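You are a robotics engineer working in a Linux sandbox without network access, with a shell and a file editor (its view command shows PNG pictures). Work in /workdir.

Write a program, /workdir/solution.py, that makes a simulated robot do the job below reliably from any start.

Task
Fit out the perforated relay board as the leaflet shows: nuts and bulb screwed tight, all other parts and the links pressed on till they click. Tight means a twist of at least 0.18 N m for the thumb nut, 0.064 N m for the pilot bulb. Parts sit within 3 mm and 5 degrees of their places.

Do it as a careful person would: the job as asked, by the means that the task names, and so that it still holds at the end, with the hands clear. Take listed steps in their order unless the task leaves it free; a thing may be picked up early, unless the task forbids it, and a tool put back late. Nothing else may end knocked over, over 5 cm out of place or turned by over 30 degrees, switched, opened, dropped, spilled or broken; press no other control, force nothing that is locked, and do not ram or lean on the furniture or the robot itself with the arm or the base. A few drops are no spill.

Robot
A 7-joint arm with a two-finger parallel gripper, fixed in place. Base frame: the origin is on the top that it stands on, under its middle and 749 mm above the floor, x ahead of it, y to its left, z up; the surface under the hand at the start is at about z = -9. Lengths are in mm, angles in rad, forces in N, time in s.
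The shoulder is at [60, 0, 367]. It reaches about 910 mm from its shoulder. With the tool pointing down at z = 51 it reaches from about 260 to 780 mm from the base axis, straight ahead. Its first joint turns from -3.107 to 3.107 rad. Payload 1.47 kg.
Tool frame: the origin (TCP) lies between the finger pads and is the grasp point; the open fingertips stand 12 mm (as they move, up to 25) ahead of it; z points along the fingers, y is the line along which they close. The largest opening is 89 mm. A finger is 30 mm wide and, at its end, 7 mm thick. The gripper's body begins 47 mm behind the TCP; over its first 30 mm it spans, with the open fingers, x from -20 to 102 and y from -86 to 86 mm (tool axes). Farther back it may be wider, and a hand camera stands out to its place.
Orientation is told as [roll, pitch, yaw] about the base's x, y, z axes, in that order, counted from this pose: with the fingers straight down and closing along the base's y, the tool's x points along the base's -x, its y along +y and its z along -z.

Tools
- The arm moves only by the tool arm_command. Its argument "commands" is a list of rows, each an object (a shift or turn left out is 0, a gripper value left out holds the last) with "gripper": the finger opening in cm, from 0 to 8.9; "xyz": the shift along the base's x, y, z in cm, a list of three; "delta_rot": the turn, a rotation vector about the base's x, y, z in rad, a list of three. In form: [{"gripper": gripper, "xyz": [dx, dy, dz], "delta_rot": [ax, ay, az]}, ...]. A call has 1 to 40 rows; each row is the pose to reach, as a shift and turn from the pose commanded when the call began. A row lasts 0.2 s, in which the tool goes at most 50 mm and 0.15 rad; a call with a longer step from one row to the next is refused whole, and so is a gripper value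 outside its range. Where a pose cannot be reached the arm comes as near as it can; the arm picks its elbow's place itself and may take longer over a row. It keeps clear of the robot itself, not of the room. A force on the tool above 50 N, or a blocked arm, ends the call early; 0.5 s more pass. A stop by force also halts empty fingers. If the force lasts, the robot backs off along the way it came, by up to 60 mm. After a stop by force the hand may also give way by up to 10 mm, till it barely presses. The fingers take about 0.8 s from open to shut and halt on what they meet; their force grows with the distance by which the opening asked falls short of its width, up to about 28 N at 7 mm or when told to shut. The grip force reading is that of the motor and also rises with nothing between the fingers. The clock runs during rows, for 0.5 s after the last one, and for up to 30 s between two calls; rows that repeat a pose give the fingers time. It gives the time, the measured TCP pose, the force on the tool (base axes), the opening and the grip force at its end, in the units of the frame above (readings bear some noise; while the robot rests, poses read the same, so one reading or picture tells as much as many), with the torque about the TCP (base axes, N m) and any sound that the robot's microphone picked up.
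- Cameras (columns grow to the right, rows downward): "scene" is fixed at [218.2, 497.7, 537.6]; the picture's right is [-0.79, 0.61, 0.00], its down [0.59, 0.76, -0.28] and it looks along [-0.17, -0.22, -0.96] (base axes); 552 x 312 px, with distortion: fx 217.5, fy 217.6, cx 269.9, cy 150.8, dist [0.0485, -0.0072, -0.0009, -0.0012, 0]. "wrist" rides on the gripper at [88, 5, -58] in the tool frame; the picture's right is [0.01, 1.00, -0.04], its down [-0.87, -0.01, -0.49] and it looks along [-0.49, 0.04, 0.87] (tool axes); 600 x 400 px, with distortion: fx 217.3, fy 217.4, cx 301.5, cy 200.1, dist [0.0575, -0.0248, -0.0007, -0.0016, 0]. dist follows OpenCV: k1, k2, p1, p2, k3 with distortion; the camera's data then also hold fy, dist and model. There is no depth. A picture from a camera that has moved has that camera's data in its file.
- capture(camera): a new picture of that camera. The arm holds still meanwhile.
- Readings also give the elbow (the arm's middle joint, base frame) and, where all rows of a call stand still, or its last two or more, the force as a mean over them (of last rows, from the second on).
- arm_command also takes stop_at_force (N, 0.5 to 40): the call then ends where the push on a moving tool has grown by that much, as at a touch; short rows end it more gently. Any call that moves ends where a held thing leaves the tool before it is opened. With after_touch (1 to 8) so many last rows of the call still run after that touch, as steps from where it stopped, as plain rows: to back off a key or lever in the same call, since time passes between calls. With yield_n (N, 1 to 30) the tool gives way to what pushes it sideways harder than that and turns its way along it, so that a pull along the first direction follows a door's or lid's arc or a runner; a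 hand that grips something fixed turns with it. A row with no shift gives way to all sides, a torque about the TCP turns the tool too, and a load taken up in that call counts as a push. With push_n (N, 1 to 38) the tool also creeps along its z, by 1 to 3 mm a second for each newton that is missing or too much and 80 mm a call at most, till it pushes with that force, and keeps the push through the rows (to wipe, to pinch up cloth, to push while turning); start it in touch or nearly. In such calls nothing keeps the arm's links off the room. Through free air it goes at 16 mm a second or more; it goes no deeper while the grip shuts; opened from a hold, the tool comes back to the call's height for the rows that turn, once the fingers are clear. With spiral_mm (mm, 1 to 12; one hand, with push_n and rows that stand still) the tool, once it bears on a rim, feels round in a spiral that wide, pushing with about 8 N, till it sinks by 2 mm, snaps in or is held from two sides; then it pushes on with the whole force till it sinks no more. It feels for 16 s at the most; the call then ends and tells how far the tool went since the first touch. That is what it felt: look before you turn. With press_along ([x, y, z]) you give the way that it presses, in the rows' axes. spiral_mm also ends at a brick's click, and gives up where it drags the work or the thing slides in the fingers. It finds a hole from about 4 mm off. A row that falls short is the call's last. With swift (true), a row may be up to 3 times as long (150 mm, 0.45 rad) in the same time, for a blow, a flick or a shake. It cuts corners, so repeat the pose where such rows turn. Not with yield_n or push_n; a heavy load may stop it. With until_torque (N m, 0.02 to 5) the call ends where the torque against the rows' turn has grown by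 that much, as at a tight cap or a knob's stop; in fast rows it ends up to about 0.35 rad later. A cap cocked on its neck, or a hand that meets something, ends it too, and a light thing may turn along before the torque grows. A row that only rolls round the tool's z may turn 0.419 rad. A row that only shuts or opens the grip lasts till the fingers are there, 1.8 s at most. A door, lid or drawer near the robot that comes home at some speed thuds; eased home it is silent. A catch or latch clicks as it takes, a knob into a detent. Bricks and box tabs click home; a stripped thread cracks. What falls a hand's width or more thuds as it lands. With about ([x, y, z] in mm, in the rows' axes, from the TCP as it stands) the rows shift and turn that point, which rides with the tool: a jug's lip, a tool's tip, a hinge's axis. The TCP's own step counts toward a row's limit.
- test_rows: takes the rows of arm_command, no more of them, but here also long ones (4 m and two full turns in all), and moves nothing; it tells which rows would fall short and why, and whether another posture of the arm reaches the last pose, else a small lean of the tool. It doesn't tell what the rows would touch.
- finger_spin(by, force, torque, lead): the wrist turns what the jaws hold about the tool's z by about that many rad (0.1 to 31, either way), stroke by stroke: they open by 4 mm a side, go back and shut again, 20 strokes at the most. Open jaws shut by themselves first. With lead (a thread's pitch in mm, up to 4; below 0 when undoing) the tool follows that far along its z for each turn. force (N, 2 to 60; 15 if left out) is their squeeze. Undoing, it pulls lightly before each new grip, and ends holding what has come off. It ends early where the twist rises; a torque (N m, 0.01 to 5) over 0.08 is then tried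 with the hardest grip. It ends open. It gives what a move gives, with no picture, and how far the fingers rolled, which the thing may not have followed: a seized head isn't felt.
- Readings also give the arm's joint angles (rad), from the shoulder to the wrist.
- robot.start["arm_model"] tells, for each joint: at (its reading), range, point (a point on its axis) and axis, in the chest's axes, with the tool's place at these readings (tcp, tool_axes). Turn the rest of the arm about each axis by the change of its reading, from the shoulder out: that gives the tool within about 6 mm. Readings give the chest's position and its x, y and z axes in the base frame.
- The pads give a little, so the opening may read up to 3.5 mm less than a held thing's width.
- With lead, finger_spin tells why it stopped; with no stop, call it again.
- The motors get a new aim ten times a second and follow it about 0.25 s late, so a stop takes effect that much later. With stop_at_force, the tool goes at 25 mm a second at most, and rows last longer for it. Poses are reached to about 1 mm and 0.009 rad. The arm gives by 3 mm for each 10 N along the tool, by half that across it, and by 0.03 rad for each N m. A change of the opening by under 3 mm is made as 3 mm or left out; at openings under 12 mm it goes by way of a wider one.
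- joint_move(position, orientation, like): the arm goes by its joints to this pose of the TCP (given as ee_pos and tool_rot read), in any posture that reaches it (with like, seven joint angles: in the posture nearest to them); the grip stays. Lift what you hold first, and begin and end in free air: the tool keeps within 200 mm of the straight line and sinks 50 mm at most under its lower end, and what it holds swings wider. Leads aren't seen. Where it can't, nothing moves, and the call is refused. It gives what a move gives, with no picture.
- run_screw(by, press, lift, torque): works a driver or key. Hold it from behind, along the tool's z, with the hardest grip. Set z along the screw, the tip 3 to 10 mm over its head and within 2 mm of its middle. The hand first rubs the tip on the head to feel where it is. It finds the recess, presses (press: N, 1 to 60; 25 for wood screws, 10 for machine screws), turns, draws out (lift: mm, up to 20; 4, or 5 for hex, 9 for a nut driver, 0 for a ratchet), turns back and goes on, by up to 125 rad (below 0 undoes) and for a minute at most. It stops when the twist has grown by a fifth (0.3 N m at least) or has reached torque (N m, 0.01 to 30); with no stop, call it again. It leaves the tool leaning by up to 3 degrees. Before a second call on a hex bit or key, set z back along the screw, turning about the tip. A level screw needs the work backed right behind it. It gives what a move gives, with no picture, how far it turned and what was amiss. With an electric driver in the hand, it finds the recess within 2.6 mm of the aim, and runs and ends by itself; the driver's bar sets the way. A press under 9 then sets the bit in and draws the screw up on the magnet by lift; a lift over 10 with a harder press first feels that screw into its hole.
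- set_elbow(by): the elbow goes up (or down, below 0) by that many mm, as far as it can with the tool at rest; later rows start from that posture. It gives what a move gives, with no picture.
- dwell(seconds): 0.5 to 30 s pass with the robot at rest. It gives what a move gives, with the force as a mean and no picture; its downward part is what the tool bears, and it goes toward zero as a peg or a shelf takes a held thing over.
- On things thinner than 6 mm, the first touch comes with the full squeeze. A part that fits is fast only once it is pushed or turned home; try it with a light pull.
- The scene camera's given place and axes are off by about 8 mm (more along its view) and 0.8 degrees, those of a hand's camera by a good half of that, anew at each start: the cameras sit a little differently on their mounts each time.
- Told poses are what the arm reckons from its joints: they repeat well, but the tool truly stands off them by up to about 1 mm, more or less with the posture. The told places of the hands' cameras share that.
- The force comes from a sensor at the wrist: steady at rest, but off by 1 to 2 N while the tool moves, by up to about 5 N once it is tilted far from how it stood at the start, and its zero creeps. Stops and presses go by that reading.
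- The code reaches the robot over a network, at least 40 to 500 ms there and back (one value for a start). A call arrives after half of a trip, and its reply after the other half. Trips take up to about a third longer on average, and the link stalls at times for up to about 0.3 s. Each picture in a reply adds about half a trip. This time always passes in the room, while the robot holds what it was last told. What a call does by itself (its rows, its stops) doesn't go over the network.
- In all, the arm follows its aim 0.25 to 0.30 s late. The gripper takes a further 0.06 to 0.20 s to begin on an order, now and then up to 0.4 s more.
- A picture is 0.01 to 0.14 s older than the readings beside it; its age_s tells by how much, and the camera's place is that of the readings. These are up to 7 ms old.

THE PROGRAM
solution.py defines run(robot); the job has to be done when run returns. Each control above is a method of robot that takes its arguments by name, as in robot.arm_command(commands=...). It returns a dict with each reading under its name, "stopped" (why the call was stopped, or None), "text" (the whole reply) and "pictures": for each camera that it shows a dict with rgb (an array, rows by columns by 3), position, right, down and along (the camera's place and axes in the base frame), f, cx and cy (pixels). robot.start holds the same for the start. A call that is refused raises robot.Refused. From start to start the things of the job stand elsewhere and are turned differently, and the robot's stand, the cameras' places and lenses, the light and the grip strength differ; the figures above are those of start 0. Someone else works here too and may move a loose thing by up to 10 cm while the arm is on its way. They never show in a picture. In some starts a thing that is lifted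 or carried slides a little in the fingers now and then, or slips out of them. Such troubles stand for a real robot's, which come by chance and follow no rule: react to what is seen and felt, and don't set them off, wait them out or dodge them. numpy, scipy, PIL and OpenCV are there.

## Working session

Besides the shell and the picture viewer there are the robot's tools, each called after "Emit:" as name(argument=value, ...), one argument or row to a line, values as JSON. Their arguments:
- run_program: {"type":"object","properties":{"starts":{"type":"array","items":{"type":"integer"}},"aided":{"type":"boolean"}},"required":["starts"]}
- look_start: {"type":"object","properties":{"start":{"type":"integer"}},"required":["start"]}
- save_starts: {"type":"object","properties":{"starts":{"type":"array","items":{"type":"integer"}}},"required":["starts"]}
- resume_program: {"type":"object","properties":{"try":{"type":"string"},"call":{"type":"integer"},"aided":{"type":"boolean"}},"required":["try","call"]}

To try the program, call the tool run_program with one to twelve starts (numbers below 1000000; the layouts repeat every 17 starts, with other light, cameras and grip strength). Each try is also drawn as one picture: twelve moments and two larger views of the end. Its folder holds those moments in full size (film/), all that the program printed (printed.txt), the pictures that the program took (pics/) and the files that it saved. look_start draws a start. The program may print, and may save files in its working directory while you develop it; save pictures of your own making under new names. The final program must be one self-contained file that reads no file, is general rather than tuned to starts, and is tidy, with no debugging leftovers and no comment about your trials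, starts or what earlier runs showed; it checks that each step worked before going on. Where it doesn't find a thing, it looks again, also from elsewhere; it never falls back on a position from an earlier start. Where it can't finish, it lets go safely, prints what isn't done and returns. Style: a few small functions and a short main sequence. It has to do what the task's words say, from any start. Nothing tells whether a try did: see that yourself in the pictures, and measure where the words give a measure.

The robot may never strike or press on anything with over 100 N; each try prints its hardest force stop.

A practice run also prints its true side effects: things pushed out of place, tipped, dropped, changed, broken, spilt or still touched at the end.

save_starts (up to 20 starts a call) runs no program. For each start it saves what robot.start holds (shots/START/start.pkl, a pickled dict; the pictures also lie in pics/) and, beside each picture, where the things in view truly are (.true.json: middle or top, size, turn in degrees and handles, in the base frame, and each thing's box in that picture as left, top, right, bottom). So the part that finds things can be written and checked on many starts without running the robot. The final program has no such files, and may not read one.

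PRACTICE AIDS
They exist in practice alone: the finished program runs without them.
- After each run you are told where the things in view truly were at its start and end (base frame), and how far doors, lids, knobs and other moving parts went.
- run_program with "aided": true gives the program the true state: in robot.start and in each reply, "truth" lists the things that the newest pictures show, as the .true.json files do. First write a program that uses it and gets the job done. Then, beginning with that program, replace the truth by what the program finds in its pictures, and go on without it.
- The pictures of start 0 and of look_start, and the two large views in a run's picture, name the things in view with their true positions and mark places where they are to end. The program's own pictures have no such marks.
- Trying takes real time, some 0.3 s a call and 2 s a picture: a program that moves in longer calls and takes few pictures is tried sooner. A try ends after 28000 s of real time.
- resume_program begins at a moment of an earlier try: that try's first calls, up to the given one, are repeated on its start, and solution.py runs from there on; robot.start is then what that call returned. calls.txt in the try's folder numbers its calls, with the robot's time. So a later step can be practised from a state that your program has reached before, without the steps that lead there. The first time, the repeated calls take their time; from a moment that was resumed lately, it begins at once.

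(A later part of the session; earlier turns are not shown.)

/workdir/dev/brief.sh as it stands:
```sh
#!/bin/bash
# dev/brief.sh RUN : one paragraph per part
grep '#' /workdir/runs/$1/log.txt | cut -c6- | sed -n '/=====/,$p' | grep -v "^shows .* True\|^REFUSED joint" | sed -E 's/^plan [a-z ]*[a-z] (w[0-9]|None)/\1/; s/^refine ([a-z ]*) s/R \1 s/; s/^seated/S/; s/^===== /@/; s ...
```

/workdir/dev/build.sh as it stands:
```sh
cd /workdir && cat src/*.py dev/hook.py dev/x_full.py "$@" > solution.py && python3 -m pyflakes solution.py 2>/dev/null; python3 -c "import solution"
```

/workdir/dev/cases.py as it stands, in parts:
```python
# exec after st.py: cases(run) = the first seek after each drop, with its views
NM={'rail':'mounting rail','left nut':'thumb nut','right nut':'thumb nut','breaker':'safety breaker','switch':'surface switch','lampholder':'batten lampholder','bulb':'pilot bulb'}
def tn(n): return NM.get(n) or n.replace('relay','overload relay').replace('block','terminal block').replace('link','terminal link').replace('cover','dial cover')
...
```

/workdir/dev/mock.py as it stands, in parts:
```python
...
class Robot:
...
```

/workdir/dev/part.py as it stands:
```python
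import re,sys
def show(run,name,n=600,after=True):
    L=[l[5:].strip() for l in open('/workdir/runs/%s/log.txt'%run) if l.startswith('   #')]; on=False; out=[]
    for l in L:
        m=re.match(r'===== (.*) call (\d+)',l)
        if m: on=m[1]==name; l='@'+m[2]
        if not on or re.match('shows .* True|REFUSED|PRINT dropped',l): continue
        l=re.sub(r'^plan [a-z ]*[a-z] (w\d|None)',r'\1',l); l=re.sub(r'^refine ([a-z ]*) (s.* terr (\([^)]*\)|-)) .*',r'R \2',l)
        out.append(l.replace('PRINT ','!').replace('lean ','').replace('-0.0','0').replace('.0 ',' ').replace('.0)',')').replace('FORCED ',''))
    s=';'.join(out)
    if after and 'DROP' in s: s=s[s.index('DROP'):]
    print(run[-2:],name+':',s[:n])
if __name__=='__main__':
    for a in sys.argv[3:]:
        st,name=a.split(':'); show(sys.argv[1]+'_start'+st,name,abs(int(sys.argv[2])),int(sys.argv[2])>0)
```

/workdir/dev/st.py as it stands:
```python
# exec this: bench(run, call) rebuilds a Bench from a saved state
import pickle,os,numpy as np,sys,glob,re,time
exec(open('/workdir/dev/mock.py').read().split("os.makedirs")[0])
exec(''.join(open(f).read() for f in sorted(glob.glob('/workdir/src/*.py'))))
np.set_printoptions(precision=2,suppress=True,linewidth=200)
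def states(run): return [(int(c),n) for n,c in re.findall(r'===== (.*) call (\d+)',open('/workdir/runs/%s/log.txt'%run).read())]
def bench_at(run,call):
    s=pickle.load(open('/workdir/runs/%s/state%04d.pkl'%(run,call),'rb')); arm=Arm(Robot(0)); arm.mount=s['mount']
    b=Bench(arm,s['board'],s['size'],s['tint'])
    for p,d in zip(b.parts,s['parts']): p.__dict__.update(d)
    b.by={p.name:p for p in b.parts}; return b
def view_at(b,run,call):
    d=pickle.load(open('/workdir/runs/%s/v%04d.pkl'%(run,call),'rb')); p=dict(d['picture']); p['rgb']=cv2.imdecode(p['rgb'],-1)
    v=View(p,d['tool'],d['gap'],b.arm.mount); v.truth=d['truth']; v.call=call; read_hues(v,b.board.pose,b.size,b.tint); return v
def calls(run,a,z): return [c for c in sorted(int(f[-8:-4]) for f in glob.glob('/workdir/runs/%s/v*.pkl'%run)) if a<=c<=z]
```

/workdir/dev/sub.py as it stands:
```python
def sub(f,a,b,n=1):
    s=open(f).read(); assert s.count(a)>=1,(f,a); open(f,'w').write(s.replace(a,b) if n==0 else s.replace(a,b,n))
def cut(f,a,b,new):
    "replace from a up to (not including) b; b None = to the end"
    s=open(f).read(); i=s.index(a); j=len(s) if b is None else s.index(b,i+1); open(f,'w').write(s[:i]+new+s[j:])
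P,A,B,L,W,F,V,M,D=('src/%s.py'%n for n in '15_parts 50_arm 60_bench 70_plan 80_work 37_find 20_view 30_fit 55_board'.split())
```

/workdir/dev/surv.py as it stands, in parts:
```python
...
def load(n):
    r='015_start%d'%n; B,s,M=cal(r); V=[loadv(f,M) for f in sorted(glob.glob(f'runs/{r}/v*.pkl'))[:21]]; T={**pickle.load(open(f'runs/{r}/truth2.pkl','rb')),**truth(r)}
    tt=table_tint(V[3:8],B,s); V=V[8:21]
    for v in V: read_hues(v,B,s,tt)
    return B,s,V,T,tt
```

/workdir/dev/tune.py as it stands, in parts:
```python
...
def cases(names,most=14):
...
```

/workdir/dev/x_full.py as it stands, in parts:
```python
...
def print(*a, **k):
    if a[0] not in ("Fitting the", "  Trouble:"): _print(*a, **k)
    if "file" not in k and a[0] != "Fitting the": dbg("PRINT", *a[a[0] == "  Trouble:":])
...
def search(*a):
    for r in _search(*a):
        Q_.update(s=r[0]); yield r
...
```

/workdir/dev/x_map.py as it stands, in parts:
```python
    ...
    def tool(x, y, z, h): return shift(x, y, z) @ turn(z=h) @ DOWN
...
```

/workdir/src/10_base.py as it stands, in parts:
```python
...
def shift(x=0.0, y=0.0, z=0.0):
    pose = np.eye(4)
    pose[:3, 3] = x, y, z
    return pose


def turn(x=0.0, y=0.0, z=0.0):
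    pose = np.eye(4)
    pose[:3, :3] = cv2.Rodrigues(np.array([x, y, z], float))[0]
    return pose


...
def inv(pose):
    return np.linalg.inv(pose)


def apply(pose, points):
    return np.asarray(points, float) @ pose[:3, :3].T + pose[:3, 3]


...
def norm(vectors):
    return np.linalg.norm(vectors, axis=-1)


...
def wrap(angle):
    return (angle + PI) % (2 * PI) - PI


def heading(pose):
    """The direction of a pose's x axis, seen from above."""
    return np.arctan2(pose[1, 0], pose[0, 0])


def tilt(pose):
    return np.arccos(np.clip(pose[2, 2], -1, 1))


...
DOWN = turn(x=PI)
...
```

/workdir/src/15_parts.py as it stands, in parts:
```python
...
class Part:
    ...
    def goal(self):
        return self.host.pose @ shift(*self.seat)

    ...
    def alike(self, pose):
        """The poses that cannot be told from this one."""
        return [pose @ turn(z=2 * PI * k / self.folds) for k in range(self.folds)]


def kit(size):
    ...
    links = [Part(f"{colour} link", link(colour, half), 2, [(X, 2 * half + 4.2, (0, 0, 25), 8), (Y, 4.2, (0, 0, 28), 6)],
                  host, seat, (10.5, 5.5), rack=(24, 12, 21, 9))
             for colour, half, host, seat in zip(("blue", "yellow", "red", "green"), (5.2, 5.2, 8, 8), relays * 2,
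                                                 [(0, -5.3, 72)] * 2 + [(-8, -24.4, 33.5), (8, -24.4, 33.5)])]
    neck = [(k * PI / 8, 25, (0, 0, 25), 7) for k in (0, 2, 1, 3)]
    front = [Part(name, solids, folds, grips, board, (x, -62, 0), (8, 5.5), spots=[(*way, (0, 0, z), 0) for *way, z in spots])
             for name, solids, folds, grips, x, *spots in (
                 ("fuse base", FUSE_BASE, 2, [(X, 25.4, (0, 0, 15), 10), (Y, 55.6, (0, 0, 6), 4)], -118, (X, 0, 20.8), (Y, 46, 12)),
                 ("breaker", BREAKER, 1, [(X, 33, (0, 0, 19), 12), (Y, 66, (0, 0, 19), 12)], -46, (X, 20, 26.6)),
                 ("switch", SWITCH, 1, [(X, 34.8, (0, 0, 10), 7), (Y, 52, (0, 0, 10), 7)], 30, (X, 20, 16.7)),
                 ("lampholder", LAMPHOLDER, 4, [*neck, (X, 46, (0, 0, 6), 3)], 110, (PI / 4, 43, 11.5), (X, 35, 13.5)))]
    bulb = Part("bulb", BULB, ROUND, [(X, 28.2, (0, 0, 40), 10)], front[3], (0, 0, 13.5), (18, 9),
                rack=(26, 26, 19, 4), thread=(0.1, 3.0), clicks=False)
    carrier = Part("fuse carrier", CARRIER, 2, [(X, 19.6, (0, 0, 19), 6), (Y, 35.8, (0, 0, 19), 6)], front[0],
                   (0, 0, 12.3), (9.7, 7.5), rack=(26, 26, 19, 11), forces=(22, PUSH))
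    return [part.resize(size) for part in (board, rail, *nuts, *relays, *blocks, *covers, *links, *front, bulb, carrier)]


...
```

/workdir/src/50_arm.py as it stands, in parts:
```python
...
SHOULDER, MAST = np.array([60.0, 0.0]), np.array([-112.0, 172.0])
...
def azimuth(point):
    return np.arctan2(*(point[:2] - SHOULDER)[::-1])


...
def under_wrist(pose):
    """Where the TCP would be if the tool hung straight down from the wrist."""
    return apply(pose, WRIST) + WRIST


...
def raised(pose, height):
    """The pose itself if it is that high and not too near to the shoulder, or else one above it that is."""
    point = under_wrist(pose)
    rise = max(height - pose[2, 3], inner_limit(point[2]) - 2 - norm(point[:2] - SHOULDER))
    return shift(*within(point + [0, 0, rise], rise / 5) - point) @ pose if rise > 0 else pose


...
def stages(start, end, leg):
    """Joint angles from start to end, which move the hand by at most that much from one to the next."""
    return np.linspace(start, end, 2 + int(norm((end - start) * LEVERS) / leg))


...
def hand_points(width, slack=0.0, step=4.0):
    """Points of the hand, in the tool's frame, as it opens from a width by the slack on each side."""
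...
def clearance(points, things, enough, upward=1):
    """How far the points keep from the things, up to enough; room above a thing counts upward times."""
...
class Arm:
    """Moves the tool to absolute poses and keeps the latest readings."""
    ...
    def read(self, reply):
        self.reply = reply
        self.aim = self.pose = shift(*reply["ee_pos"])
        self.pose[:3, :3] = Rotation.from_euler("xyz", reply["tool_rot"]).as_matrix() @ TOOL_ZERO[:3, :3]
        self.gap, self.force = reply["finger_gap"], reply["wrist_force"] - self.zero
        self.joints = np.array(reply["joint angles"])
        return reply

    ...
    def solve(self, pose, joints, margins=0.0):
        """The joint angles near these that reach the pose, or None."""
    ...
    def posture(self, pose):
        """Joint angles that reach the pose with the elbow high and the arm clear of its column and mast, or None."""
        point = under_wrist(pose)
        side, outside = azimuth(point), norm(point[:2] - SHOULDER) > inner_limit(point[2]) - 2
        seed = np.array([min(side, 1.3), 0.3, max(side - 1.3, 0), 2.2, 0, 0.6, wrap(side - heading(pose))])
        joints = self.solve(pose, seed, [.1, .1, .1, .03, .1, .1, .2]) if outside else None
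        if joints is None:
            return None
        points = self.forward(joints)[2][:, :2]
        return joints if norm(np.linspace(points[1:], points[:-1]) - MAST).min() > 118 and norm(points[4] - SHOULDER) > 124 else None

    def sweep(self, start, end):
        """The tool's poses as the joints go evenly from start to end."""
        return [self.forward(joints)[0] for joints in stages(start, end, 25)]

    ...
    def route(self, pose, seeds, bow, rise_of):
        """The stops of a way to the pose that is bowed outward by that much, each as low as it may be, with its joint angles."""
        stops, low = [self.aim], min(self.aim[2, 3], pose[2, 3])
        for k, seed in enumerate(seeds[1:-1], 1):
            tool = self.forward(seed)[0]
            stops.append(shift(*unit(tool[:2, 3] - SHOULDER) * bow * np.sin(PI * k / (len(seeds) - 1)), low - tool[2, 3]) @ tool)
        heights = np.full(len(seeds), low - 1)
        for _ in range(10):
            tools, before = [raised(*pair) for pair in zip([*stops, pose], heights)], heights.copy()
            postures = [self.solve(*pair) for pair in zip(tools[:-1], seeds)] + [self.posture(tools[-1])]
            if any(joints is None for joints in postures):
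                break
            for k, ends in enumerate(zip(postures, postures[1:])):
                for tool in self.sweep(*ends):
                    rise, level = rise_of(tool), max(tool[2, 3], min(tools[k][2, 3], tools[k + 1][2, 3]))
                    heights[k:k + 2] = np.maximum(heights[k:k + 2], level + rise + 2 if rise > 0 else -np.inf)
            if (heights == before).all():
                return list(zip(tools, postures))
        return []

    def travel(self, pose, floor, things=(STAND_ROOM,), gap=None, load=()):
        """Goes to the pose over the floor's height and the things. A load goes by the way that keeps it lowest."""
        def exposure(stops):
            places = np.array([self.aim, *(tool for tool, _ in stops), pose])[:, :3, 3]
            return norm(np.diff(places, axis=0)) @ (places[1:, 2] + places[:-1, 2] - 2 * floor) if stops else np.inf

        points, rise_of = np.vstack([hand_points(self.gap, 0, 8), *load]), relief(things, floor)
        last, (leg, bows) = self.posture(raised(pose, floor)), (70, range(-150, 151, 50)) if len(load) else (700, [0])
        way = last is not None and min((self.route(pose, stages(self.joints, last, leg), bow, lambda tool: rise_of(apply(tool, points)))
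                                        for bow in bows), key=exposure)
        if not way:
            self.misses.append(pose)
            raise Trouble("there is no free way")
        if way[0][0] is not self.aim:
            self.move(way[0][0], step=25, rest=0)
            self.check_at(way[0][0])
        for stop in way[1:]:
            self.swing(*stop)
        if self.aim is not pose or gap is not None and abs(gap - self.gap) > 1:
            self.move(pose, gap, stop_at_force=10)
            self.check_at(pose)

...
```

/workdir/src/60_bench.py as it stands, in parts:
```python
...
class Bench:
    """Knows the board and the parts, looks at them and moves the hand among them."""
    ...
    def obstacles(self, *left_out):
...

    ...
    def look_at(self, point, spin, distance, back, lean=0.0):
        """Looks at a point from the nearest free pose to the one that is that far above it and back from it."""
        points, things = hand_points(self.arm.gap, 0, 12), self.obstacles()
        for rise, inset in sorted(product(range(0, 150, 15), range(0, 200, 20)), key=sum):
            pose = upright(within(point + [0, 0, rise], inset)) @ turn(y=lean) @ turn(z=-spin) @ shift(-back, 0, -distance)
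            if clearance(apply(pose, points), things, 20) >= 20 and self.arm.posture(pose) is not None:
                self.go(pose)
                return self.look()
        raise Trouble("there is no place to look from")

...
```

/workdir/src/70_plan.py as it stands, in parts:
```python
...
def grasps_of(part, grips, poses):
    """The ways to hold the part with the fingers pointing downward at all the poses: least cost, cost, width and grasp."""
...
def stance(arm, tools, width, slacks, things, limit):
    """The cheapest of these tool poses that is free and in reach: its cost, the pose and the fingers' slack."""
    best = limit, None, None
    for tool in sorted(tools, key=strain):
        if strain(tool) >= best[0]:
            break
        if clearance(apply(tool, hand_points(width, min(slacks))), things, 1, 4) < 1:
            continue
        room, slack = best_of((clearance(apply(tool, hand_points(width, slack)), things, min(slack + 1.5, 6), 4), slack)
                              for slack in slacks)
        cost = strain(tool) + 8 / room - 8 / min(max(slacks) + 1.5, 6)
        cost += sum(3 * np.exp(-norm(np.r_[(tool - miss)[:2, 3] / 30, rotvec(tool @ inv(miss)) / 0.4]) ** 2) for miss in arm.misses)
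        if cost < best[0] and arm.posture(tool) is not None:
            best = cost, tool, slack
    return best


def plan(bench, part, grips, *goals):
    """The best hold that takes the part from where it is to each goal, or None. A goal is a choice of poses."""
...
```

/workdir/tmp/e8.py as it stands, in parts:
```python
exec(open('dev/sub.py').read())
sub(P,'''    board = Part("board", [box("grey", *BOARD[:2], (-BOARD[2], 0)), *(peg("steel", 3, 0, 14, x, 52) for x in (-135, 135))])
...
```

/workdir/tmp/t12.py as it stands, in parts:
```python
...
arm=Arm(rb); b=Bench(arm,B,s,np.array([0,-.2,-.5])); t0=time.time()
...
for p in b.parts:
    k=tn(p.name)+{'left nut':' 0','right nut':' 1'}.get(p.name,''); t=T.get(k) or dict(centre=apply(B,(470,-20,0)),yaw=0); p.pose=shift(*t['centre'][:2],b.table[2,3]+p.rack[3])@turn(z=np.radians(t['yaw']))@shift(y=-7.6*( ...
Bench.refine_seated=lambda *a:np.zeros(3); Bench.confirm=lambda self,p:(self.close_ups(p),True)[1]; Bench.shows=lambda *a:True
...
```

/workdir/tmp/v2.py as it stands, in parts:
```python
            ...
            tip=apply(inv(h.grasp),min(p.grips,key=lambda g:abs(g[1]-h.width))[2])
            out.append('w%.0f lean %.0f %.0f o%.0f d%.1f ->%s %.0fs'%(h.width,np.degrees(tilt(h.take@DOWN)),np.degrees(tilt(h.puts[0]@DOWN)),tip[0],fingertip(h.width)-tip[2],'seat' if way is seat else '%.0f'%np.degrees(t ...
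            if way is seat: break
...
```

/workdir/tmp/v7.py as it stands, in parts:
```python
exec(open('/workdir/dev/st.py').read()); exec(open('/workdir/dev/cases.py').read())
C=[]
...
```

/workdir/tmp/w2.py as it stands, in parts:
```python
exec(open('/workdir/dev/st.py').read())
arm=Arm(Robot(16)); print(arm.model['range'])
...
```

```bash
cd /workdir && cat > tmp/w3.py <<'E'
import re,glob,numpy as np,collections
ok=collections.Counter(); bad=collections.Counter(); ref=collections.Counter()
for f in glob.glob('runs/022_start*/log.txt'):
    prev=False
    for l in open(f):
        if 'REFUSED joint' in l: prev=True; ref[re.sub(r'[-\d.]+','N',l[20:150])]+=1; continue
        m=re.search(r' J \[(.*?)\]',l)
        if not m: continue
        J=np.array(m[1].split(),float); k=(int(np.clip(round(J[2]/.3),-6,6)),max(round(J[3],1),2.6))
        if prev or 'blocked' in l or 'out of reach' in l: bad[k]+=1
        elif 'joint_m' in l: ok[k]+=1
        prev=False
print('    ',*('%7.1f'%(.3*k) for k in range(-6,7)))
for j4 in (2.6,2.7,2.8,2.9,3.0,3.1): print(j4,*('%4d/%-2d'%(ok[k,j4],bad[k,j4]) for k in range(-6,7)))
print(ref.most_common(3))
E
python3 tmp/w3.py; diff <(sed -n '/def solve/,/def sweep/p' old/src_019/50_arm.py) <(sed -n '/def solve/,/def sweep/p' src/50_arm.py) | head -5
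```

```text
        -1.8    -1.5    -1.2    -0.9    -0.6    -0.3     0.0     0.3     0.6     0.9     1.2     1.5     1.8
2.6    0/0     1/0     8/0    12/0    81/0   373/0  4710/0   611/0    88/1    23/1     7/0     6/0     8/0 
2.7    5/0     5/0     3/0    17/0    51/0   251/0  1177/0   405/0    51/0    12/0    13/0     2/0     1/0 
2.8    1/0     4/0    10/0    37/1   120/0   177/0  1045/4   325/2   152/7    36/1    14/1     3/5     4/0 
2.9    6/0     8/2     8/0    15/0    35/0   104/0   788/0   126/0    18/1    24/2     6/8     0/6     0/0 
3.0    0/0     0/0    14/0    18/0    20/0    44/0   692/0    86/3    43/6     7/15    0/1     0/0     0/0 
3.1    0/0     0/0     0/0     4/0    15/0    75/0  1481/0    97/0    21/4     0/0     0/0     0/0     0/0 
[('ove it found no way there; nothing moved\n', 59)]
3a4
>         low[2], high[2] = joints[2] - 0.3, joints[2] + 0.3
19,20c20,21
<         wrist = apply(pose, WRIST)
<         side = azimuth(wrist)
```

```bash
cd /workdir && python3 - <<'E'
exec(open('dev/sub.py').read())
sub(A,'''        low[2], high[2] = joints[2] - 0.3, joints[2] + 0.3
        for _ in range(40):
''','''        swivel = joints[2]
        for _ in range(40):
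            high[2] = max(swivel, np.interp(joints[3], [1.9, 2.9], [2.3, 0.3]))  # the folded forearm must pass the shoulder
''')
cut(A,'''        for _ in range(10):
            tools, before''','''            if (heights == before)''','''        for _ in range(15):
            tools, before = [raised(*pair) for pair in zip([*stops, pose], heights)], heights.copy()
            postures = [self.solve(*pair) for pair in zip(tools[:-1], seeds)] + [self.posture(tools[-1])]
            for k, ends in enumerate(zip(postures, postures[1:])):
                level = min(tools[k][2, 3], tools[k + 1][2, 3])
                rises = [(level, 15)] if any(end is None for end in ends) else [(tool[2, 3], rise_of(tool)) for tool in self.sweep(*ends)]
                needed = max((max(z, level) + rise + 2 for z, rise in rises if rise > 0), default=-np.inf)
                heights[k:k + 2] = np.maximum(heights[k:k + 2], needed)
''')
cut(A,'''        last, (leg, bows) =''','''        if not way:''','''        postures = (self.posture(raised(pose, pose[2, 3] + rise)) for rise in range(0, 200, 15))
        last = next((joints for joints in postures if joints is not None), self.joints)
        leg, bows = (70, range(-150, 151, 50)) if len(load) else (700, [0])
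        way = min((self.route(pose, stages(self.joints, last, leg), bow, lambda tool: rise_of(apply(tool, points))) for bow in bows),
                  key=exposure)
''')
E
bash dev/build.sh; cat > tmp/smoke.sh <<'E'
export OMP_NUM_THREADS=1 OPENBLAS_NUM_THREADS=1; cd /workdir; echo ${@:-17 18 20 24 26 27 28 30 31 32 33 9} | xargs -n1 -P2 sh -c 'python3 tmp/t12.py $0 2>&1 | grep -v "^\[\]" | cut -c1-160 | tail -8'
E
time bash tmp/smoke.sh 17 18 24 26 27 30 31 9
```

```text
stopover fuse carrier
['fuse base', 'fuse carrier']
18 60.23717784881592 [761] [294, np.float64(456.74335525888443)] descents [np.float64(1093.2849948474257)]
lampholder there is no way to hold it
['lampholder']
17 106.03872537612915 [749] [299, np.float64(487.1665041240454)] descents [np.float64(1162.263935882554)]
from [261.  25.  70.] [ 0.29  0.02 -0.23  3.02 -1.01  0.24 -0.44] to [264.  14.  96.] None -7.079664717657431
breaker there is no free way
26 74.27098369598389 [770] [316, np.float64(489.92429493073433)] descents [np.float64(612.0300343265212)]
lampholder there is no way to hold it
['lampholder']
24 126.4078779220581 [734] [291, np.float64(466.26527381528365)] descents [np.float64(616.4506966152137)]
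30 96.45949149131775 [802] [339, np.float64(509.6967809158595)] descents [np.float64(778.3343816164142)]
lampholder there is no way to hold it
['lampholder']
31 99.25281953811646 [732] [289, np.float64(458.1593650727171)] descents [np.float64(780.3654787368259)]
lampholder there is no way to hold it
from [ 315. -767.  108.] [-1.24  1.33 -0.02  0.7  -0.02  0.69  0.08] to [ 317. -777.  118.] None -1.334355484850498
bulb there is no free way
fuse carrier there is no way to hold it
['lampholder', 'fuse carrier']
27 233.10986733436584 [716] [279, np.float64(441.74794815594043)] descents [np.float64(952.0782416145405)]
from [262.  25.  70.] [ 0.3   0.02 -0.23  3.02 -1.02  0.24 -0.43] to [265.  14.  96.] None -6.7594669968449885
breaker there is no free way
lampholder there is no way to hold it
['lampholder']
9 107.73404359817505 [735] [294, np.float64(465.29834646731945)] descents [np.float64(645.6418549270703)]
real	8m12.090s
user	14m59.230s
sys	0m0.883s
```

```bash
cd /workdir && cat > tmp/w4.py <<'E'
import pickle,numpy as np
for n in (17,18,24,26,27,31,9):
    r='/workdir/runs/015_start%d/'%n; B,s,M=pickle.load(open(r+'cal.pkl','rb')); T=pickle.load(open(r+'truth.pkl','rb'))
    print(n,len(T),{k[-8:]:(T[k]['centre'][:2],round(np.hypot(T[k]['centre'][0]-60,T[k]['centre'][1]))) if k in T else None for k in ('batten lampholder','pilot bulb','safety breaker','fuse base')},(B@[470,-20,0,1]).round()[:2])
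E
python3 tmp/w4.py
```

```text
17 17 {'mpholder': None, 'lot bulb': None, ' breaker': ([106.0, 432.0], 434), 'use base': ([20.0, 570.0], 571)} [ 448. -171.]
18 20 {'mpholder': ([622.0, 89.0], 569), 'lot bulb': ([683.0, 47.0], 625), ' breaker': ([148.0, 310.0], 322), 'use base': ([21.0, 438.0], 440)} [ 653. -126.]
24 18 {'mpholder': None, 'lot bulb': None, ' breaker': ([408.0, 22.0], 349), 'use base': ([473.0, 75.0], 420)} [ -52. -549.]
26 21 {'mpholder': ([433.0, -346.0], 509), 'lot bulb': ([426.0, -429.0], 564), ' breaker': ([324.0, 189.0], 325), 'use base': ([409.0, 269.0], 441)} [ 267. -503.]
27 17 {'mpholder': None, 'lot bulb': None, ' breaker': ([337.0, -91.0], 292), 'use base': ([326.0, 125.0], 294)} [ 317. -777.]
31 17 {'mpholder': None, 'lot bulb': None, ' breaker': ([329.0, 361.0], 450), 'use base': ([478.0, -335.0], 536)} [ 290. -490.]
9 18 {'mpholder': None, 'lot bulb': None, ' breaker': ([324.0, 189.0], 325), 'use base': ([409.0, 269.0], 441)} [ 267. -504.]
```

```bash
cd /workdir && cat > tmp/w5.py <<'E'
import sys
src=open('/workdir/dev/st.py').read()
if len(sys.argv)>3: src=src.replace('/workdir/src/','/workdir/old/src_022/')
exec(src); exec(open('/workdir/dev/cases.py').read())
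def bench015(n,upto):
    r='/workdir/runs/015_start%d/'%n; B,s,M=pickle.load(open(r+'cal.pkl','rb')); T=pickle.load(open(r+'truth.pkl','rb'))
    b=Bench(Arm(Robot(n%17)),B,s,0); done=True
    for p in b.parts:
        done=done and p.name!=upto
        k=tn(p.name)+{'left nut':' 0','right nut':' 1'}.get(p.name,''); t=T.get(k)
        if t: p.pose=shift(*t['centre'][:2],b.table[2,3]+p.rack[3])@turn(z=np.radians(t['yaw']))@shift(y=-7.6*('relay' in k)); p.rack_pose=p.pose if p.rack[3] else None
        if done: p.pose=p.goal; p.mounted=True
    b.by={p.name:p for p in b.parts}; return b
b=bench015(int(sys.argv[1]),sys.argv[2]); p=b.by[sys.argv[2]]; arm=b.arm; print('goal',p.goal[:3,3],'at',p.pose[:3,3])
def show(h):
    if not h: return print(None)
    for t in (h.take,*h.puts):
        print(t[:3,3],'lean %.0f'%np.degrees(tilt(t@DOWN)),'wrist r %.0f'%norm(under_wrist(t)[:2]-SHOULDER),[arm.posture(shift(z=z)@t) for z in (0,25,50)],[arm.posture(raised(t,t[2,3]+z)) is not None for z in range(0,200,25)])
show(plan(b,p,p.grips,p.alike(p.goal))); p.pose=p.goal; show(plan(b,p,p.spots,p.alike(p.goal)))
E
for a in "9 breaker" "18 fuse_base"; do set -- $a; python3 tmp/w5.py $1 "${2/_/ }"; python3 tmp/w5.py $1 "${2/_/ }" old; done
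```

```text
goal [261.58  13.93   9.16] at [324.   189.    -6.76]
[323.63 199.65  23.87] lean 12 wrist r 363 [array([ 0.89,  0.45, -0.19,  2.58, -0.32,  0.26, -0.58]), array([ 0.87,  0.35, -0.17,  2.6 , -0.32,  0.34, -0.58]), array([ 0.85,  0.25, -0.14,  2.62, -0.32,  0.42, -0.6 ])] [True, True, True, True, True, True, True, True]
[262.29  24.56  39.8 ] lean 12 wrist r 219 [array([ 0.67,  0.29, -0.61,  2.92, -1.31,  0.05, -0.12]), array([ 0.3 ,  0.06, -0.25,  3.  , -1.09,  0.22, -0.37]), array([ 0.23, -0.13, -0.11,  3.07, -0.76,  0.32, -0.64])] [True, True, True, True, True, True, True, True]
[264.51  13.72  62.98] lean 30 wrist r 327 [array([-0.72,  0.33,  0.65,  2.7 , -0.27,  0.72, -2.85]), None, None] [True, False, False, False, False, False, False, False]
[264.51  13.72  62.98] lean 30 wrist r 327 [array([-0.72,  0.33,  0.65,  2.7 , -0.27,  0.72, -2.85]), None, None] [True, False, False, False, False, False, False, False]
goal [261.58  13.93   9.16] at [324.   189.    -6.76]
[323.63 199.65  23.87] lean 12 wrist r 363 [array([ 0.89,  0.45, -0.19,  2.58, -0.32,  0.26, -0.58]), array([ 0.87,  0.35, -0.17,  2.6 , -0.32,  0.34, -0.58]), array([ 0.85,  0.25, -0.14,  2.62, -0.32,  0.42, -0.6 ])] [True, True, True, True, True, True, True, True]
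[262.29  24.56  39.8 ] lean 12 wrist r 219 [array([ 0.67,  0.29, -0.61,  2.92, -1.31,  0.05, -0.12]), array([ 0.3 ,  0.06, -0.25,  3.  , -1.09,  0.22, -0.37]), array([ 0.23, -0.13, -0.11,  3.07, -0.76,  0.32, -0.64])] [True, True, True, True, True, True, True, True]
[264.12  13.74  60.7 ] lean 6 wrist r 230 [array([-0.71,  0.1 ,  0.6 ,  3.04, -0.48,  0.13, -2.7 ]), array([-2.1 ,  0.2 ,  1.92,  3.05, -0.65,  0.33, -2.6 ]), array([-2.28,  0.44,  2.05,  3.04, -0.8 ,  0.57, -2.5 ])] [True, True, True, True, True, True, True, True]
[264.12  13.74  60.7 ] lean 6 wrist r 230 [array([-0.71,  0.1 ,  0.6 ,  3.04, -0.48,  0.13, -2.7 ]), array([-2.1 ,  0.2 ,  1.92,  3.05, -0.65,  0.33, -2.6 ]), array([-2.28,  0.44,  2.05,  3.04, -0.8 ,  0.57, -2.5 ])] [True, True, True, True, True, True, True, True]
goal [160.25 208.8   15.42] at [ 21.   438.    -0.59]
[  6.9  426.98  36.89] lean 12 wrist r 406 [array([ 1.78,  0.52, -0.11,  2.38, -0.76,  0.18,  1.78]), array([ 1.69,  0.44, -0.02,  2.41, -0.75,  0.25,  1.74]), array([ 1.61,  0.36,  0.08,  2.43, -0.71,  0.32,  1.69])] [True, True, True, True, True, True, True, True]
[171.41 222.8   52.9 ] lean 12 wrist r 300 [array([ 0.6 ,  0.24,  0.4 ,  2.82, -0.22,  0.32, -2.81]), None, None] [True, False, False, True, True, True, True, True]
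[169.9  220.91  60.2 ] lean 6 wrist r 272 [array([ 0.74,  0.15,  0.29,  2.92, -0.17,  0.18, -2.84]), None, array([ 1.62, -0.15, -0.57,  2.95, -0.15,  0.43, -2.85])] [True, False, True, True, True, True, True, True]
[169.9  220.91  60.2 ] lean 6 wrist r 272 [array([ 0.74,  0.15,  0.29,  2.92, -0.17,  0.18, -2.84]), None, array([ 1.62, -0.15, -0.57,  2.95, -0.15,  0.43, -2.85])] [True, False, True, True, True, True, True, True]
goal [160.25 208.8   15.42] at [ 21.   438.    -0.59]
[  6.9  426.98  36.89] lean 12 wrist r 406 [array([ 1.78,  0.52, -0.11,  2.38, -0.76,  0.18,  1.78]), array([ 1.69,  0.44, -0.02,  2.41, -0.75,  0.25,  1.74]), array([ 1.61,  0.36,  0.08,  2.43, -0.71,  0.32,  1.69])] [True, True, True, True, True, True, True, True]
[171.41 222.8   52.9 ] lean 12 wrist r 300 [array([ 0.58,  0.24,  0.42,  2.82, -0.24,  0.32, -2.8 ]), array([ 0.16,  0.15,  0.85,  2.84, -0.21,  0.42, -2.82]), array([-0.73,  0.11,  1.76,  2.85, -0.16,  0.53, -2.85])] [True, True, True, True, True, True, True, True]
[169.9  220.91  60.2 ] lean 6 wrist r 272 [array([ 0.64,  0.16,  0.37,  2.92, -0.26,  0.18, -2.78]), array([-0.36,  0.06,  1.41,  2.94, -0.15,  0.3 , -2.85]), array([-0.99,  0.27,  1.93,  2.92, -0.56,  0.49, -2.57])] [True, True, True, True, True, True, True, True]
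[169.9  220.91  60.2 ] lean 6 wrist r 272 [array([ 0.64,  0.16,  0.37,  2.92, -0.26,  0.18, -2.78]), array([-0.36,  0.06,  1.41,  2.94, -0.15,  0.3 , -2.85]), array([-0.99,  0.27,  1.93,  2.92, -0.56,  0.49, -2.57])] [True, True, True, True, True, True, True, True]
```

```bash
cd /workdir && python3 - <<'E'
exec(open('dev/sub.py').read())
sub(A,"[.1, .1, .1, .03, .1, .1, .2]","[.1, .1, .1, .03, .1, .1, .04]")
sub(A,'''    def sweep(self''','''    def reaches(self, pose):
        """Whether the tool gets to the pose and somewhat above it, with some turn of the wrist to spare."""
        postures = map(self.posture, (pose, raised(pose, pose[2, 3] + 40)))
        return all(joints is not None and abs(joints[6]) < 2.93 for joints in postures)

    def sweep(self''')
sub(L,"arm.posture(tool) is not None","arm.reaches(tool)")
sub(B,"self.arm.posture(pose) is not None","self.arm.reaches(pose)")
sub(P,"-46, (X, 20, 26.6))","-46, (X, 20, 26.6), (Y, 36, 27))")
sub(P,"30, (X, 20, 16.7))","30, (X, 20, 16.7), (Y, 42, 16.7))")
s=open('tmp/t12.py').read().replace("dict(centre=apply(B,(470,-20,0)),yaw=0)","dict(centre=apply(B,{'lampholder':(280,110,0),'bulb':(370,80,0),'fuse carrier':(370,140,0)}.get(p.name,(400,-20,0))),yaw=0)"); open('tmp/t12.py','w').write(s)
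E
for a in "9 breaker" "18 fuse_base"; do set -- $a; python3 tmp/w5.py $1 "${2/_/ }" | head -4 | cut -c1-110; done; bash dev/build.sh; time bash tmp/smoke.sh 17 18 24 26 27 30 31 28 20 32
```

```text
goal [261.58  13.93   9.16] at [324.   189.    -6.76]
[323.63 199.65  23.87] lean 12 wrist r 363 [array([ 0.89,  0.45, -0.19,  2.58, -0.32,  0.26, -0.58]), array([ 
[262.29  24.56  39.8 ] lean 12 wrist r 219 [array([ 0.67,  0.29, -0.61,  2.92, -1.31,  0.05, -0.12]), array([ 
[262.14  22.89  59.14] lean 12 wrist r 218 [array([ 0.35,  0.11, -0.31,  2.99, -1.17,  0.19, -0.3 ]), array([ 
goal [160.25 208.8   15.42] at [ 21.   438.    -0.59]
None
None
stopover fuse base
stopover fuse carrier
['fuse base', 'fuse carrier']
18 77.3474907875061 [741] [282, np.float64(442.2101267386694)] descents [np.float64(945.3547029188779)]
stopover switch
17 84.07504081726074 [770] [308, np.float64(493.3358439964581)] descents [np.float64(1038.6626798629586)]
26 65.88234043121338 [774] [314, np.float64(484.2589303082446)] descents [np.float64(613.302906974522)]
24 73.7138774394989 [763] [304, np.float64(471.9106095491068)] descents [np.float64(663.8148478107679)]
27 82.07280468940735 [801] [328, np.float64(498.27655193163434)] descents [np.float64(921.1147415393747)]
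stopover breaker
30 101.21742343902588 [786] [323, np.float64(486.5361573714251)] descents [np.float64(887.6965188283041)]
31 60.00711250305176 [761] [306, np.float64(470.44394645328)] descents [np.float64(743.0133124388099)]
20 51.24144124984741 [776] [313, np.float64(483.7765154303463)] descents [np.float64(864.1578633620732)]
28 120.94915914535522 [820] [352, np.float64(524.983213496231)] descents [np.float64(715.1299227013274)]
32 56.87529015541077 [797] [330, np.float64(500.3696628512889)] descents [np.float64(988.1049090545697)]
real	6m42.455s
user	12m49.955s
sys	0m1.061s
```

```bash
cd /workdir && python3 - <<'E'
exec(open('dev/sub.py').read())
cut(A,'''        """Whether the tool gets to the pose and''','    def sweep(self','''        """Whether the tool gets to the pose from above."""
        return self.posture(pose) is not None and self.posture(raised(pose, pose[2, 3] + 40)) is not None

''')
E
export OMP_NUM_THREADS=1 OPENBLAS_NUM_THREADS=1; for a in "9 breaker" "18 fuse_base" "17 switch" "30 breaker"; do set -- $a; python3 tmp/w5.py $1 "${2/_/ }" | head -4 | sed 's/array//g; s/True/1/g; s/False/0/g; s/  */ /g'| cut -c1-230; done; bash dev/build.sh; time bash tmp/smoke.sh 17 18 30 9
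```

```text
goal [261.58 13.93 9.16] at [324. 189. -6.76]
[323.63 199.65 23.87] lean 12 wrist r 363 [([ 0.89, 0.45, -0.19, 2.58, -0.32, 0.26, -0.58]), ([ 0.87, 0.35, -0.17, 2.6 , -0.32, 0.34, -0.58]), ([ 0.85, 0.25, -0.14, 2.62, -0.32, 0.42, -0.6 ])] [1, 1, 1, 1, 1, 1, 1, 1]
[262.29 24.56 39.8 ] lean 12 wrist r 219 [([ 0.67, 0.29, -0.61, 2.92, -1.31, 0.05, -0.12]), ([ 0.3 , 0.06, -0.25, 3. , -1.09, 0.22, -0.37]), ([ 0.23, -0.13, -0.11, 3.07, -0.76, 0.32, -0.64])] [1, 1, 1, 1, 1, 1, 1, 1]
[262.14 22.89 59.14] lean 12 wrist r 218 [([ 0.35, 0.11, -0.31, 2.99, -1.17, 0.19, -0.3 ]), ([ 0.21, -0.09, -0.12, 3.06, -0.84, 0.29, -0.59]), ([ 0.26, -0.28, -0.09, 3.1 , -0.58, 0.43, -0.79])] [1, 1, 1, 1, 1, 1, 1, 1]
goal [160.25 208.8 15.42] at [ 21. 438. -0.59]
[ 6.9 426.98 36.89] lean 12 wrist r 406 [([ 1.78, 0.52, -0.11, 2.38, -0.76, 0.18, 1.78]), ([ 1.69, 0.44, -0.02, 2.41, -0.75, 0.25, 1.74]), ([ 1.61, 0.36, 0.08, 2.43, -0.71, 0.32, 1.69])] [1, 1, 1, 1, 1, 1, 1, 1]
[171.41 222.8 52.9 ] lean 12 wrist r 300 [([ 0.96, 0.21, 0.12, 2.83, 0.04, 0.31, -3. ]), ([ 0.85, 0.09, 0.23, 2.84, 0.04, 0.41, -3. ]), ([ 1.26, -0.03, -0.17, 2.85, 0.07, 0.52, -3.01])] [1, 1, 1, 1, 1, 1, 1, 1]
[169.9 220.91 60.2 ] lean 6 wrist r 272 [([ 1.07, 0.15, 0.05, 2.92, 0.09, 0.18, -3.01]), ([ 1.09, 0.01, 0.02, 2.94, 0.07, 0.3 , -3. ]), ([ 1.09, -0.13, 0.01, 2.95, 0.06, 0.42, -2.99])] [1, 1, 1, 1, 1, 1, 1, 1]
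goal [183.25 182.1 7.65] at [ 67. 490. -8.39]
[ 75.58 494.96 24.19] lean 24 wrist r 555 [([ 1.23, 0.81, 0.21, 1.83, 0.23, 0.8 , -2.46]), ([ 1.23, 0.75, 0.21, 1.85, 0.24, 0.84, -2.45]), ([ 1.23, 0.69, 0.21, 1.86, 0.24, 0.89, -2.44])] [1, 1, 1, 1, 1, 1, 1, 1]
[191.75 187.23 40.22] lean 24 wrist r 324 [([ 0.77, 0.32, 0.1 , 2.72, 0.2 , 0.51, -3.01]), ([ 0.79, 0.21, 0.08, 2.74, 0.2 , 0.6 , -3.01]), ([ 0.8 , 0.11, 0.07, 2.75, 0.19, 0.69, -2.99])] [1, 1, 1, 1, 1, 1, 1, 1]
[190.13 186.24 49.96] lean 0 wrist r 227 [([ 0.96, 0.19, 0. , 3.05, 0. , -0.09, 0.41]), ([0.96, 0.01, 0. , 3.08, 0.01, 0.05, 0.41]), ([ 0.96, -0.17, 0. , 3.09, 0. , 0.22, 0.41])] [1, 1, 1, 1, 1, 1, 1, 1]
goal [230.83 -91.66 9.49] at [312. 61. -6.62]
[314.55 61.36 24.77] lean 12 wrist r 313 [([ 0.08, 0.36, 0.11, 2.75, -0.12, 0.24, -2.97]), ([-0.01, 0.25, 0.2 , 2.78, -0.12, 0.33, -2.97]), ([-0.1 , 0.14, 0.3 , 2.8 , -0.07, 0.42, -3.01])] [1, 1, 1, 0, 1, 1, 1, 1]
[233.39 -92.17 40.87] lean 12 wrist r 246 [([-0.29, 0.2 , -0.17, 2.98, -0.13, 0.16, 3. ]), ([-0.15, 0.05, -0.32, 3.01, -0.15, 0.29, 3.01]), ([-0.44, -0.11, -0.03, 3.03, -0.14, 0.44, 3. ])] [1, 1, 1, 1, 1, 1, 1, 1]
[ 229.21 -100.51 59.83] lean 12 wrist r 220 [([-0.73, 0.09, 0.26, 3.01, 1.02, 0.21, 0.27]), ([-0.65, -0.11, 0.11, 3.07, 0.71, 0.32, 0.53]), ([-0.69, -0.29, 0.09, 3.1 , 0.49, 0.47, 0.69])] [1, 1, 1, 1, 1, 0, 0, 0]
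stopover fuse carrier
['fuse base']
18 68.9498085975647 [767] [295, np.float64(459.69308405055006)] descents [np.float64(1161.9537308686054)]
17 72.38045001029968 [778] [314, np.float64(505.67220981260755)] descents [np.float64(1102.9946268578544)]
9 68.3501226902008 [771] [312, np.float64(482.4252636189118)] descents [np.float64(586.6117598495265)]
30 96.97916102409363 [791] [327, np.float64(505.14303593594866)] descents [np.float64(748.6961577987322)]
real	2m46.701s
user	5m5.327s
sys	0m0.426s
```

```bash
cd /workdir && cat > tmp/w6.py <<'E'
import sys; sys.argv=['',18,'fuse carrier']
exec(open('tmp/w5.py').read().split("def show")[0])
things=b.obstacles(p); print(np.degrees([heading(b.board.pose),heading(p.pose)]))
for label,poses in (('put',p.alike(p.goal)),('take',p.alike(p.pose))):
    ok={}
    for least,cost,width,grasp in grasps_of(p,p.grips,(poses,)):
        if clearance(hand_points(width + 4) - [0, 0, 4], [(p.solids, inv(grasp))], 1.5) < 1.5 or least>10: continue
        c,t,s=stance(arm,poses@grasp,width,(2.5,),things,99)
        if t is not None: ok.setdefault((round(width),round(np.degrees(np.arcsin(grasp[2,0])))),[]).append(round(cost,1))
    print(label,{k:len(v) for k,v in ok.items()})
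E
python3 tmp/w6.py
```

```text
goal [160.25 208.8   28.38] at [647.   3.  11.]
[-38.52 -39.  ]
put {}
take {(21, -48): 11, (21, -42): 12, (21, -36): 13, (21, -30): 15, (21, -24): 18, (21, -18): 22, (21, -12): 25, (21, -6): 27, (21, 0): 27, (21, 6): 27, (21, 12): 25, (21, 18): 22, (21, 24): 18, (21, 30): 15, (21, 36): 13, (21, 42): 12, (21, 48): 12, (21, 54): 11, (21, 60): 5, (38, -48): 10, (38, -42): 12, (38, -36): 13, (38, -30): 15, (38, -24): 18, (38, -18): 22, (38, -12): 25, (38, -6): 27, (38, 0): 27, (38, 6): 27, (38, 12): 25, (38, 18): 22, (38, 24): 18, (38, 30): 15, (38, 36): 13, (38, 42): 12, (38, 48): 12, (38, 54): 11, (38, 60): 3}
```

```bash
cd /workdir && cat > tmp/w6.py <<'E'
import sys; sys.argv=['',18,'fuse carrier']
exec(open('tmp/w5.py').read().split("def show")[0])
things=b.obstacles(p); names=['table','mast','stand','leaflet','board']+[q.name for q in b.parts if q is not p and q.pose is not None]+['rack']*9
poses=p.alike(p.goal); out={}
for least,cost,width,grasp in grasps_of(p,p.grips,(poses,)):
    pitch=round(np.degrees(np.arcsin(grasp[2,0])))
    if cost not in (0,.4) or abs(pitch)>36 or pitch%12: continue
    for t in poses@grasp:
        pts=apply(t,hand_points(width,2.5))
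        out.setdefault((round(width),round(wrap(heading(t)-azimuth(t[:3,3])))),[]).append('%d:%s r%.0f %s%s'%(pitch,'/'.join(n for n,th in zip(names,things) if clearance(pts,[th],1,4)<1),norm(under_wrist(t)[:2]-SHOULDER),'P'*(arm.posture(t) is not None),'R'*arm.reaches(t)))
for k,v in out.items(): print(k,*v,sep=' | ')
E
python3 tmp/w6.py
```

```text
goal [160.25 208.8   28.38] at [647.   3.  11.]
(21, 0) | -36:stand/grey relay/red cover/red link/fuse base r386 PR | -24:stand/grey relay/red cover/red link/fuse base r338 PR | -12:stand/grey relay r286 PR | 0:stand r232 PR | 12:stand r178  | 24:stand/fuse base r129  | 36:stand/fuse base r87 
(21, 3) | -36:stand/fuse base r87  | -24:stand/fuse base r129  | -12:stand r178  | 0:stand r232 PR | 12:stand r286 PR | 24:stand/fuse base r338 PR | 36:stand/fuse base r386 PR
(38, 1) | -36:stand/fuse base r307 PR | -24:stand/fuse base r276 PR | -12:stand r250 PR | 0:stand r232 PR | 12:stand r226 PR | 24:stand/fuse base r233 PR | 36:stand/fuse base r249 PR
(38, -2) | -36:stand/fuse base r249 PR | -24:stand/fuse base r233 PR | -12:stand r226 PR | 0:stand r232 PR | 12:stand r250 PR | 24:stand/fuse base r276 PR | 36:stand/fuse base r307 PR
```

```bash
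cd /workdir && cat > tmp/w7.py <<'E'
exec(open('/workdir/dev/st.py').read())
Bs={}
for d in glob.glob('/workdir/runs/0*_start*'):
    n=int(d.split('start')[1]); fs=sorted(glob.glob(d+'/state*.pkl'))
    try:
        if fs: s=pickle.load(open(fs[0],'rb')); Bs[n]=s['board'],s['size']
        elif '015_' in d: Bs[n]=pickle.load(open(d+'/cal.pkl','rb'))[:2]
        elif '011_' in d: B,s,_=pickle.load(open(d+'/cal.pkl','rb')); Bs[n]=B,s*6.8/6.4
    except Exception as e: pass
pickle.dump(Bs,open('/workdir/tmp/boards.pkl','wb'))
for lay in range(17):
    out=[]
    for n in sorted(Bs):
        if n%17!=lay: continue
        B,s=Bs[n]; P=apply(B,np.array([(x,-62,0) for x in (-118,-46,30,110)])*s); d=np.hypot(np.maximum(P[:,0]-140,0),np.maximum(abs(P[:,1]-43)-175,0)); k=d.argmin()
        out.append('%d:%s %.0f (%.0f,%.0f)'%(n,'fbsl'[k],d[k],*P[k,:2]))
    print(lay,*out,sep='  ')
E
python3 tmp/w7.py
```

```text
0  0:b 32 (143,250)  17:b 31 (143,249)  34:b 32 (142,249)  68:b 31 (143,249)
1  1:f 21 (161,209)  18:f 20 (160,209)  52:f 20 (160,209)  69:f 20 (160,209)
2  2:f 98 (238,22)  53:f 97 (237,22)  70:f 97 (237,22)
3  3:s 46 (186,199)  20:s 47 (187,200)  54:s 46 (186,199)  71:s 47 (187,200)
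4  4:f 92 (232,64)  55:f 92 (232,65)  72:f 92 (232,65)
5  5:f 84 (216,-168)  56:f 85 (217,-167)
6  6:f 89 (229,-116)  57:f 89 (229,-116)  74:f 89 (229,-116)
7  7:s 68 (189,-179)  24:s 68 (189,-179)  41:s 68 (189,-179)  75:s 68 (189,-179)
8  8:f 122 (262,-9)  59:f 122 (262,-10)  76:f 122 (262,-9)
9  9:l 111 (251,-142)  26:l 110 (250,-141)  60:l 111 (251,-141)
10  27:f 130 (259,-184)  61:f 128 (257,-184)  78:f 129 (258,-184)
11  28:f 108 (236,-182)  45:f 108 (235,-182)
12  12:l 70 (208,-151)  46:l 71 (208,-151)
13  30:s 84 (216,-167)  64:s 85 (218,-168)  81:s 84 (217,-167)
14  31:l 119 (259,-124)  65:l 119 (259,-124)
15  32:l 113 (253,146)  66:l 113 (253,147)  83:l 112 (252,147)
16  33:f 107 (247,-97)  84:f 108 (248,-97)
```

```bash
cd /workdir; python3 dev/part.py 022 -900 "69:fuse base" "69:fuse carrier"; bash dev/brief.sh 019_start52 | grep "^fuse" | cut -c1-500 | head -4; sed -i "s/sys.argv=\['',18,'fuse carrier'\]/sys.argv=['',18,'fuse carrier']+sys.argv[1:]/" tmp/w6.py; python3 tmp/w5.py 18 "fuse carrier" old | cut -c1-200
```

```text
69 fuse base: @1443;R s0.73 q0.61 d1.5 terr -;w27 12 12 o18 s7 15s;EVENT thud 1464;DROP (-222 32 218);@1466;shows breaker False q-0.17 d1 (1.4 -3.2 0 1.5 0);R s0.66 q0.07 d2.9 terr (-1.2 -0.6 -0.3 6.3 0);X q0.17 t0 (0.5 -1.2 -0.6 1.2 0);X q0.08 t0 (0.5 -0.9 -0.3 2.5 0);X q0.18 t98 (-27.1 -32.6 -4.7 37.1 0);X q0.17 t0 (0.7 -0.5 -0.3 1.7 0);NOTFOUND breaker;X q0.19 t0 (0.9 -0.4 -0.3 1.1 0);X q0.10 t90 (6.8 16.8 -16.8 12.2 0);X q0.16 t6 (-1 -1.3 -3.1 3.3 0);X q0.19 t0 (0.8 -0.4 -0.3 1.4 0);NOTFOUND breaker;X q0.16 t90 -;X q0.27 t92 -;X q0.11 t170 -;X q0.44 t4 -;None;None;None;!there is no way to hold it;@1624;X q0.22 t91 -;X q0.23 t90 -;X q0.21 t10 -;X q0.45 t4 -;None;None;None;!there is no way to hold it;@1661;X q0.23 t90 -;X q0.33 t15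 -;X q0.23 t0 -;X q0.43 t4 -;None;None;None;!there is no way to hold it;@1698;shows breaker False q0.14 d0.7 (-1.2 -0.6 -0.3 6.3 0);X q0.16 t0 (0.3 -1 -0.3 2.3 0);X q0.09 
69 fuse carrier: 
fuse base call 674;R fuse base s0.61 q0.63 d1.2 (0 0.5 -1 0 0);w27 lean 30 30 o9 s7.0;EVENT out of reach 695;PRINT fuse base: the arm did not get there (None);t -10 (-249.5 92.5) o1;
fuse base call 702;R fuse base s0.64 q0.63 d2.1 (0 0.3 -1 0.4 0);w27 lean 30 30 o9 s7.0;EVENT out of reach 723;PRINT fuse base: the arm did not get there (None);t -9.3 (-251 89.2) o1;
fuse base call 730;R fuse base s0.61 q0.60 d0.4 (0.3 -0.3 -0.8 0.2 0);w27 lean 30 30 o9 s7.0;EVENT out of reach 751;PRINT fuse base: the arm did not get there (None);t -9.6 (-252.4 86.8) o1;
fuse base call 758;R fuse base s0.61 q0.62 d0.6 (-0.5 -0.4 -0.7 0.3 0);w27 lean 30 30 o9 s7.0;EVENT out of reach 779;PRINT fuse base: the arm did not get there (None);t -8.9 (-253.6 82.6) o1;PRINT Not done: fuse base;
goal [160.25 208.8   28.38] at [647.   3.  11.]
None
[169.9  220.91  77.49] lean 6 wrist r 272 [array([ 0.19,  0.08,  0.85,  2.93, -0.18,  0.26, -2.83]), array([-0.92,  0.21,  1.87,  2.93, -0.48,  0.43, -2.62]), array([ 1.5 , -0.23, -0.46,  2.94, -0.18,
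[169.9  220.91  77.49] lean 6 wrist r 272 [array([ 0.19,  0.08,  0.85,  2.93, -0.18,  0.26, -2.83]), array([-0.92,  0.21,  1.87,  2.93, -0.48,  0.43, -2.62]), array([ 1.5 , -0.23, -0.46,  2.94, -0.18,
```

```bash
cd /workdir && cat dev/x_map.py; ls runs/021*; head -c 1500 runs/021*/printed.txt
```

```text
def run(robot):
    arm = Arm(robot); out = []
    arm.move(shift(z=max(0, 350 - arm.pose[2, 3])) @ arm.pose, 27)
    arm.travel(upright(np.array([400., 100, 330])), 250)
    arm.travel(upright(np.array([400., 100, 160])), 100)
    def test(poses):
        s = arm.aim
        return robot.test_rows(commands=[{"xyz": ((p - s)[:3, 3] / 10).tolist(), "delta_rot": rotvec(p @ inv(s)).tolist()} for p in poses])
    def tool(x, y, z, h): return shift(x, y, z) @ turn(z=h) @ DOWN
    def edge(a, b):
        t = test([shift(z=max(0, 160 - a[2, 3])) @ a, a, b])["text"]
        m = re.search(r"\(row (\d): ([^;]*); short by ([0-9.]+)", t)
        if not m: return "free"
        if m[1] != "3" or "body" not in m[2]: return "?"
        way = unit((a - b)[:3, 3]); return "%.0f" % ((b[:3, 3] + float(m[3]) * way) @ abs(way))
    for gap in (27, 60):
        arm.move(arm.aim, gap, rest=3)
        for z in (125, 110, 95, 80, 70, 60, 50, 40, 30, 20, 10, 0, -20):
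            dbg("g", gap, "z", z, *[edge(tool(50, 380, z, h), tool(50, 215, z, h)) for h in PI / 2 + np.radians([90, 60, 30, 0, -30, -60, -90, -120, -150, -170])])
    arm.move(arm.aim, 27, rest=3)
    for z in (100, 60, 30):
        dbg("front z", z, *[edge(tool(350, y, z, 0), tool(100, y, z, 0)) for y in (280, 260, 240, 200, 150, -130, -150, -170, -190)])
        dbg("right z", z, *[edge(tool(x, -350, z, -PI / 2), tool(x, -100, z, -PI / 2)) for x in (200, 180, 160, 130, 60)])
    dbg("top", *[edge(tool(x, y, 200, 1.2), tool(x, y, 50, 1.2)) for x, y in ((130, 210), (100, 215))])
calls.txt
film
film.png
log.txt
pics
printed.txt
solution.py
```

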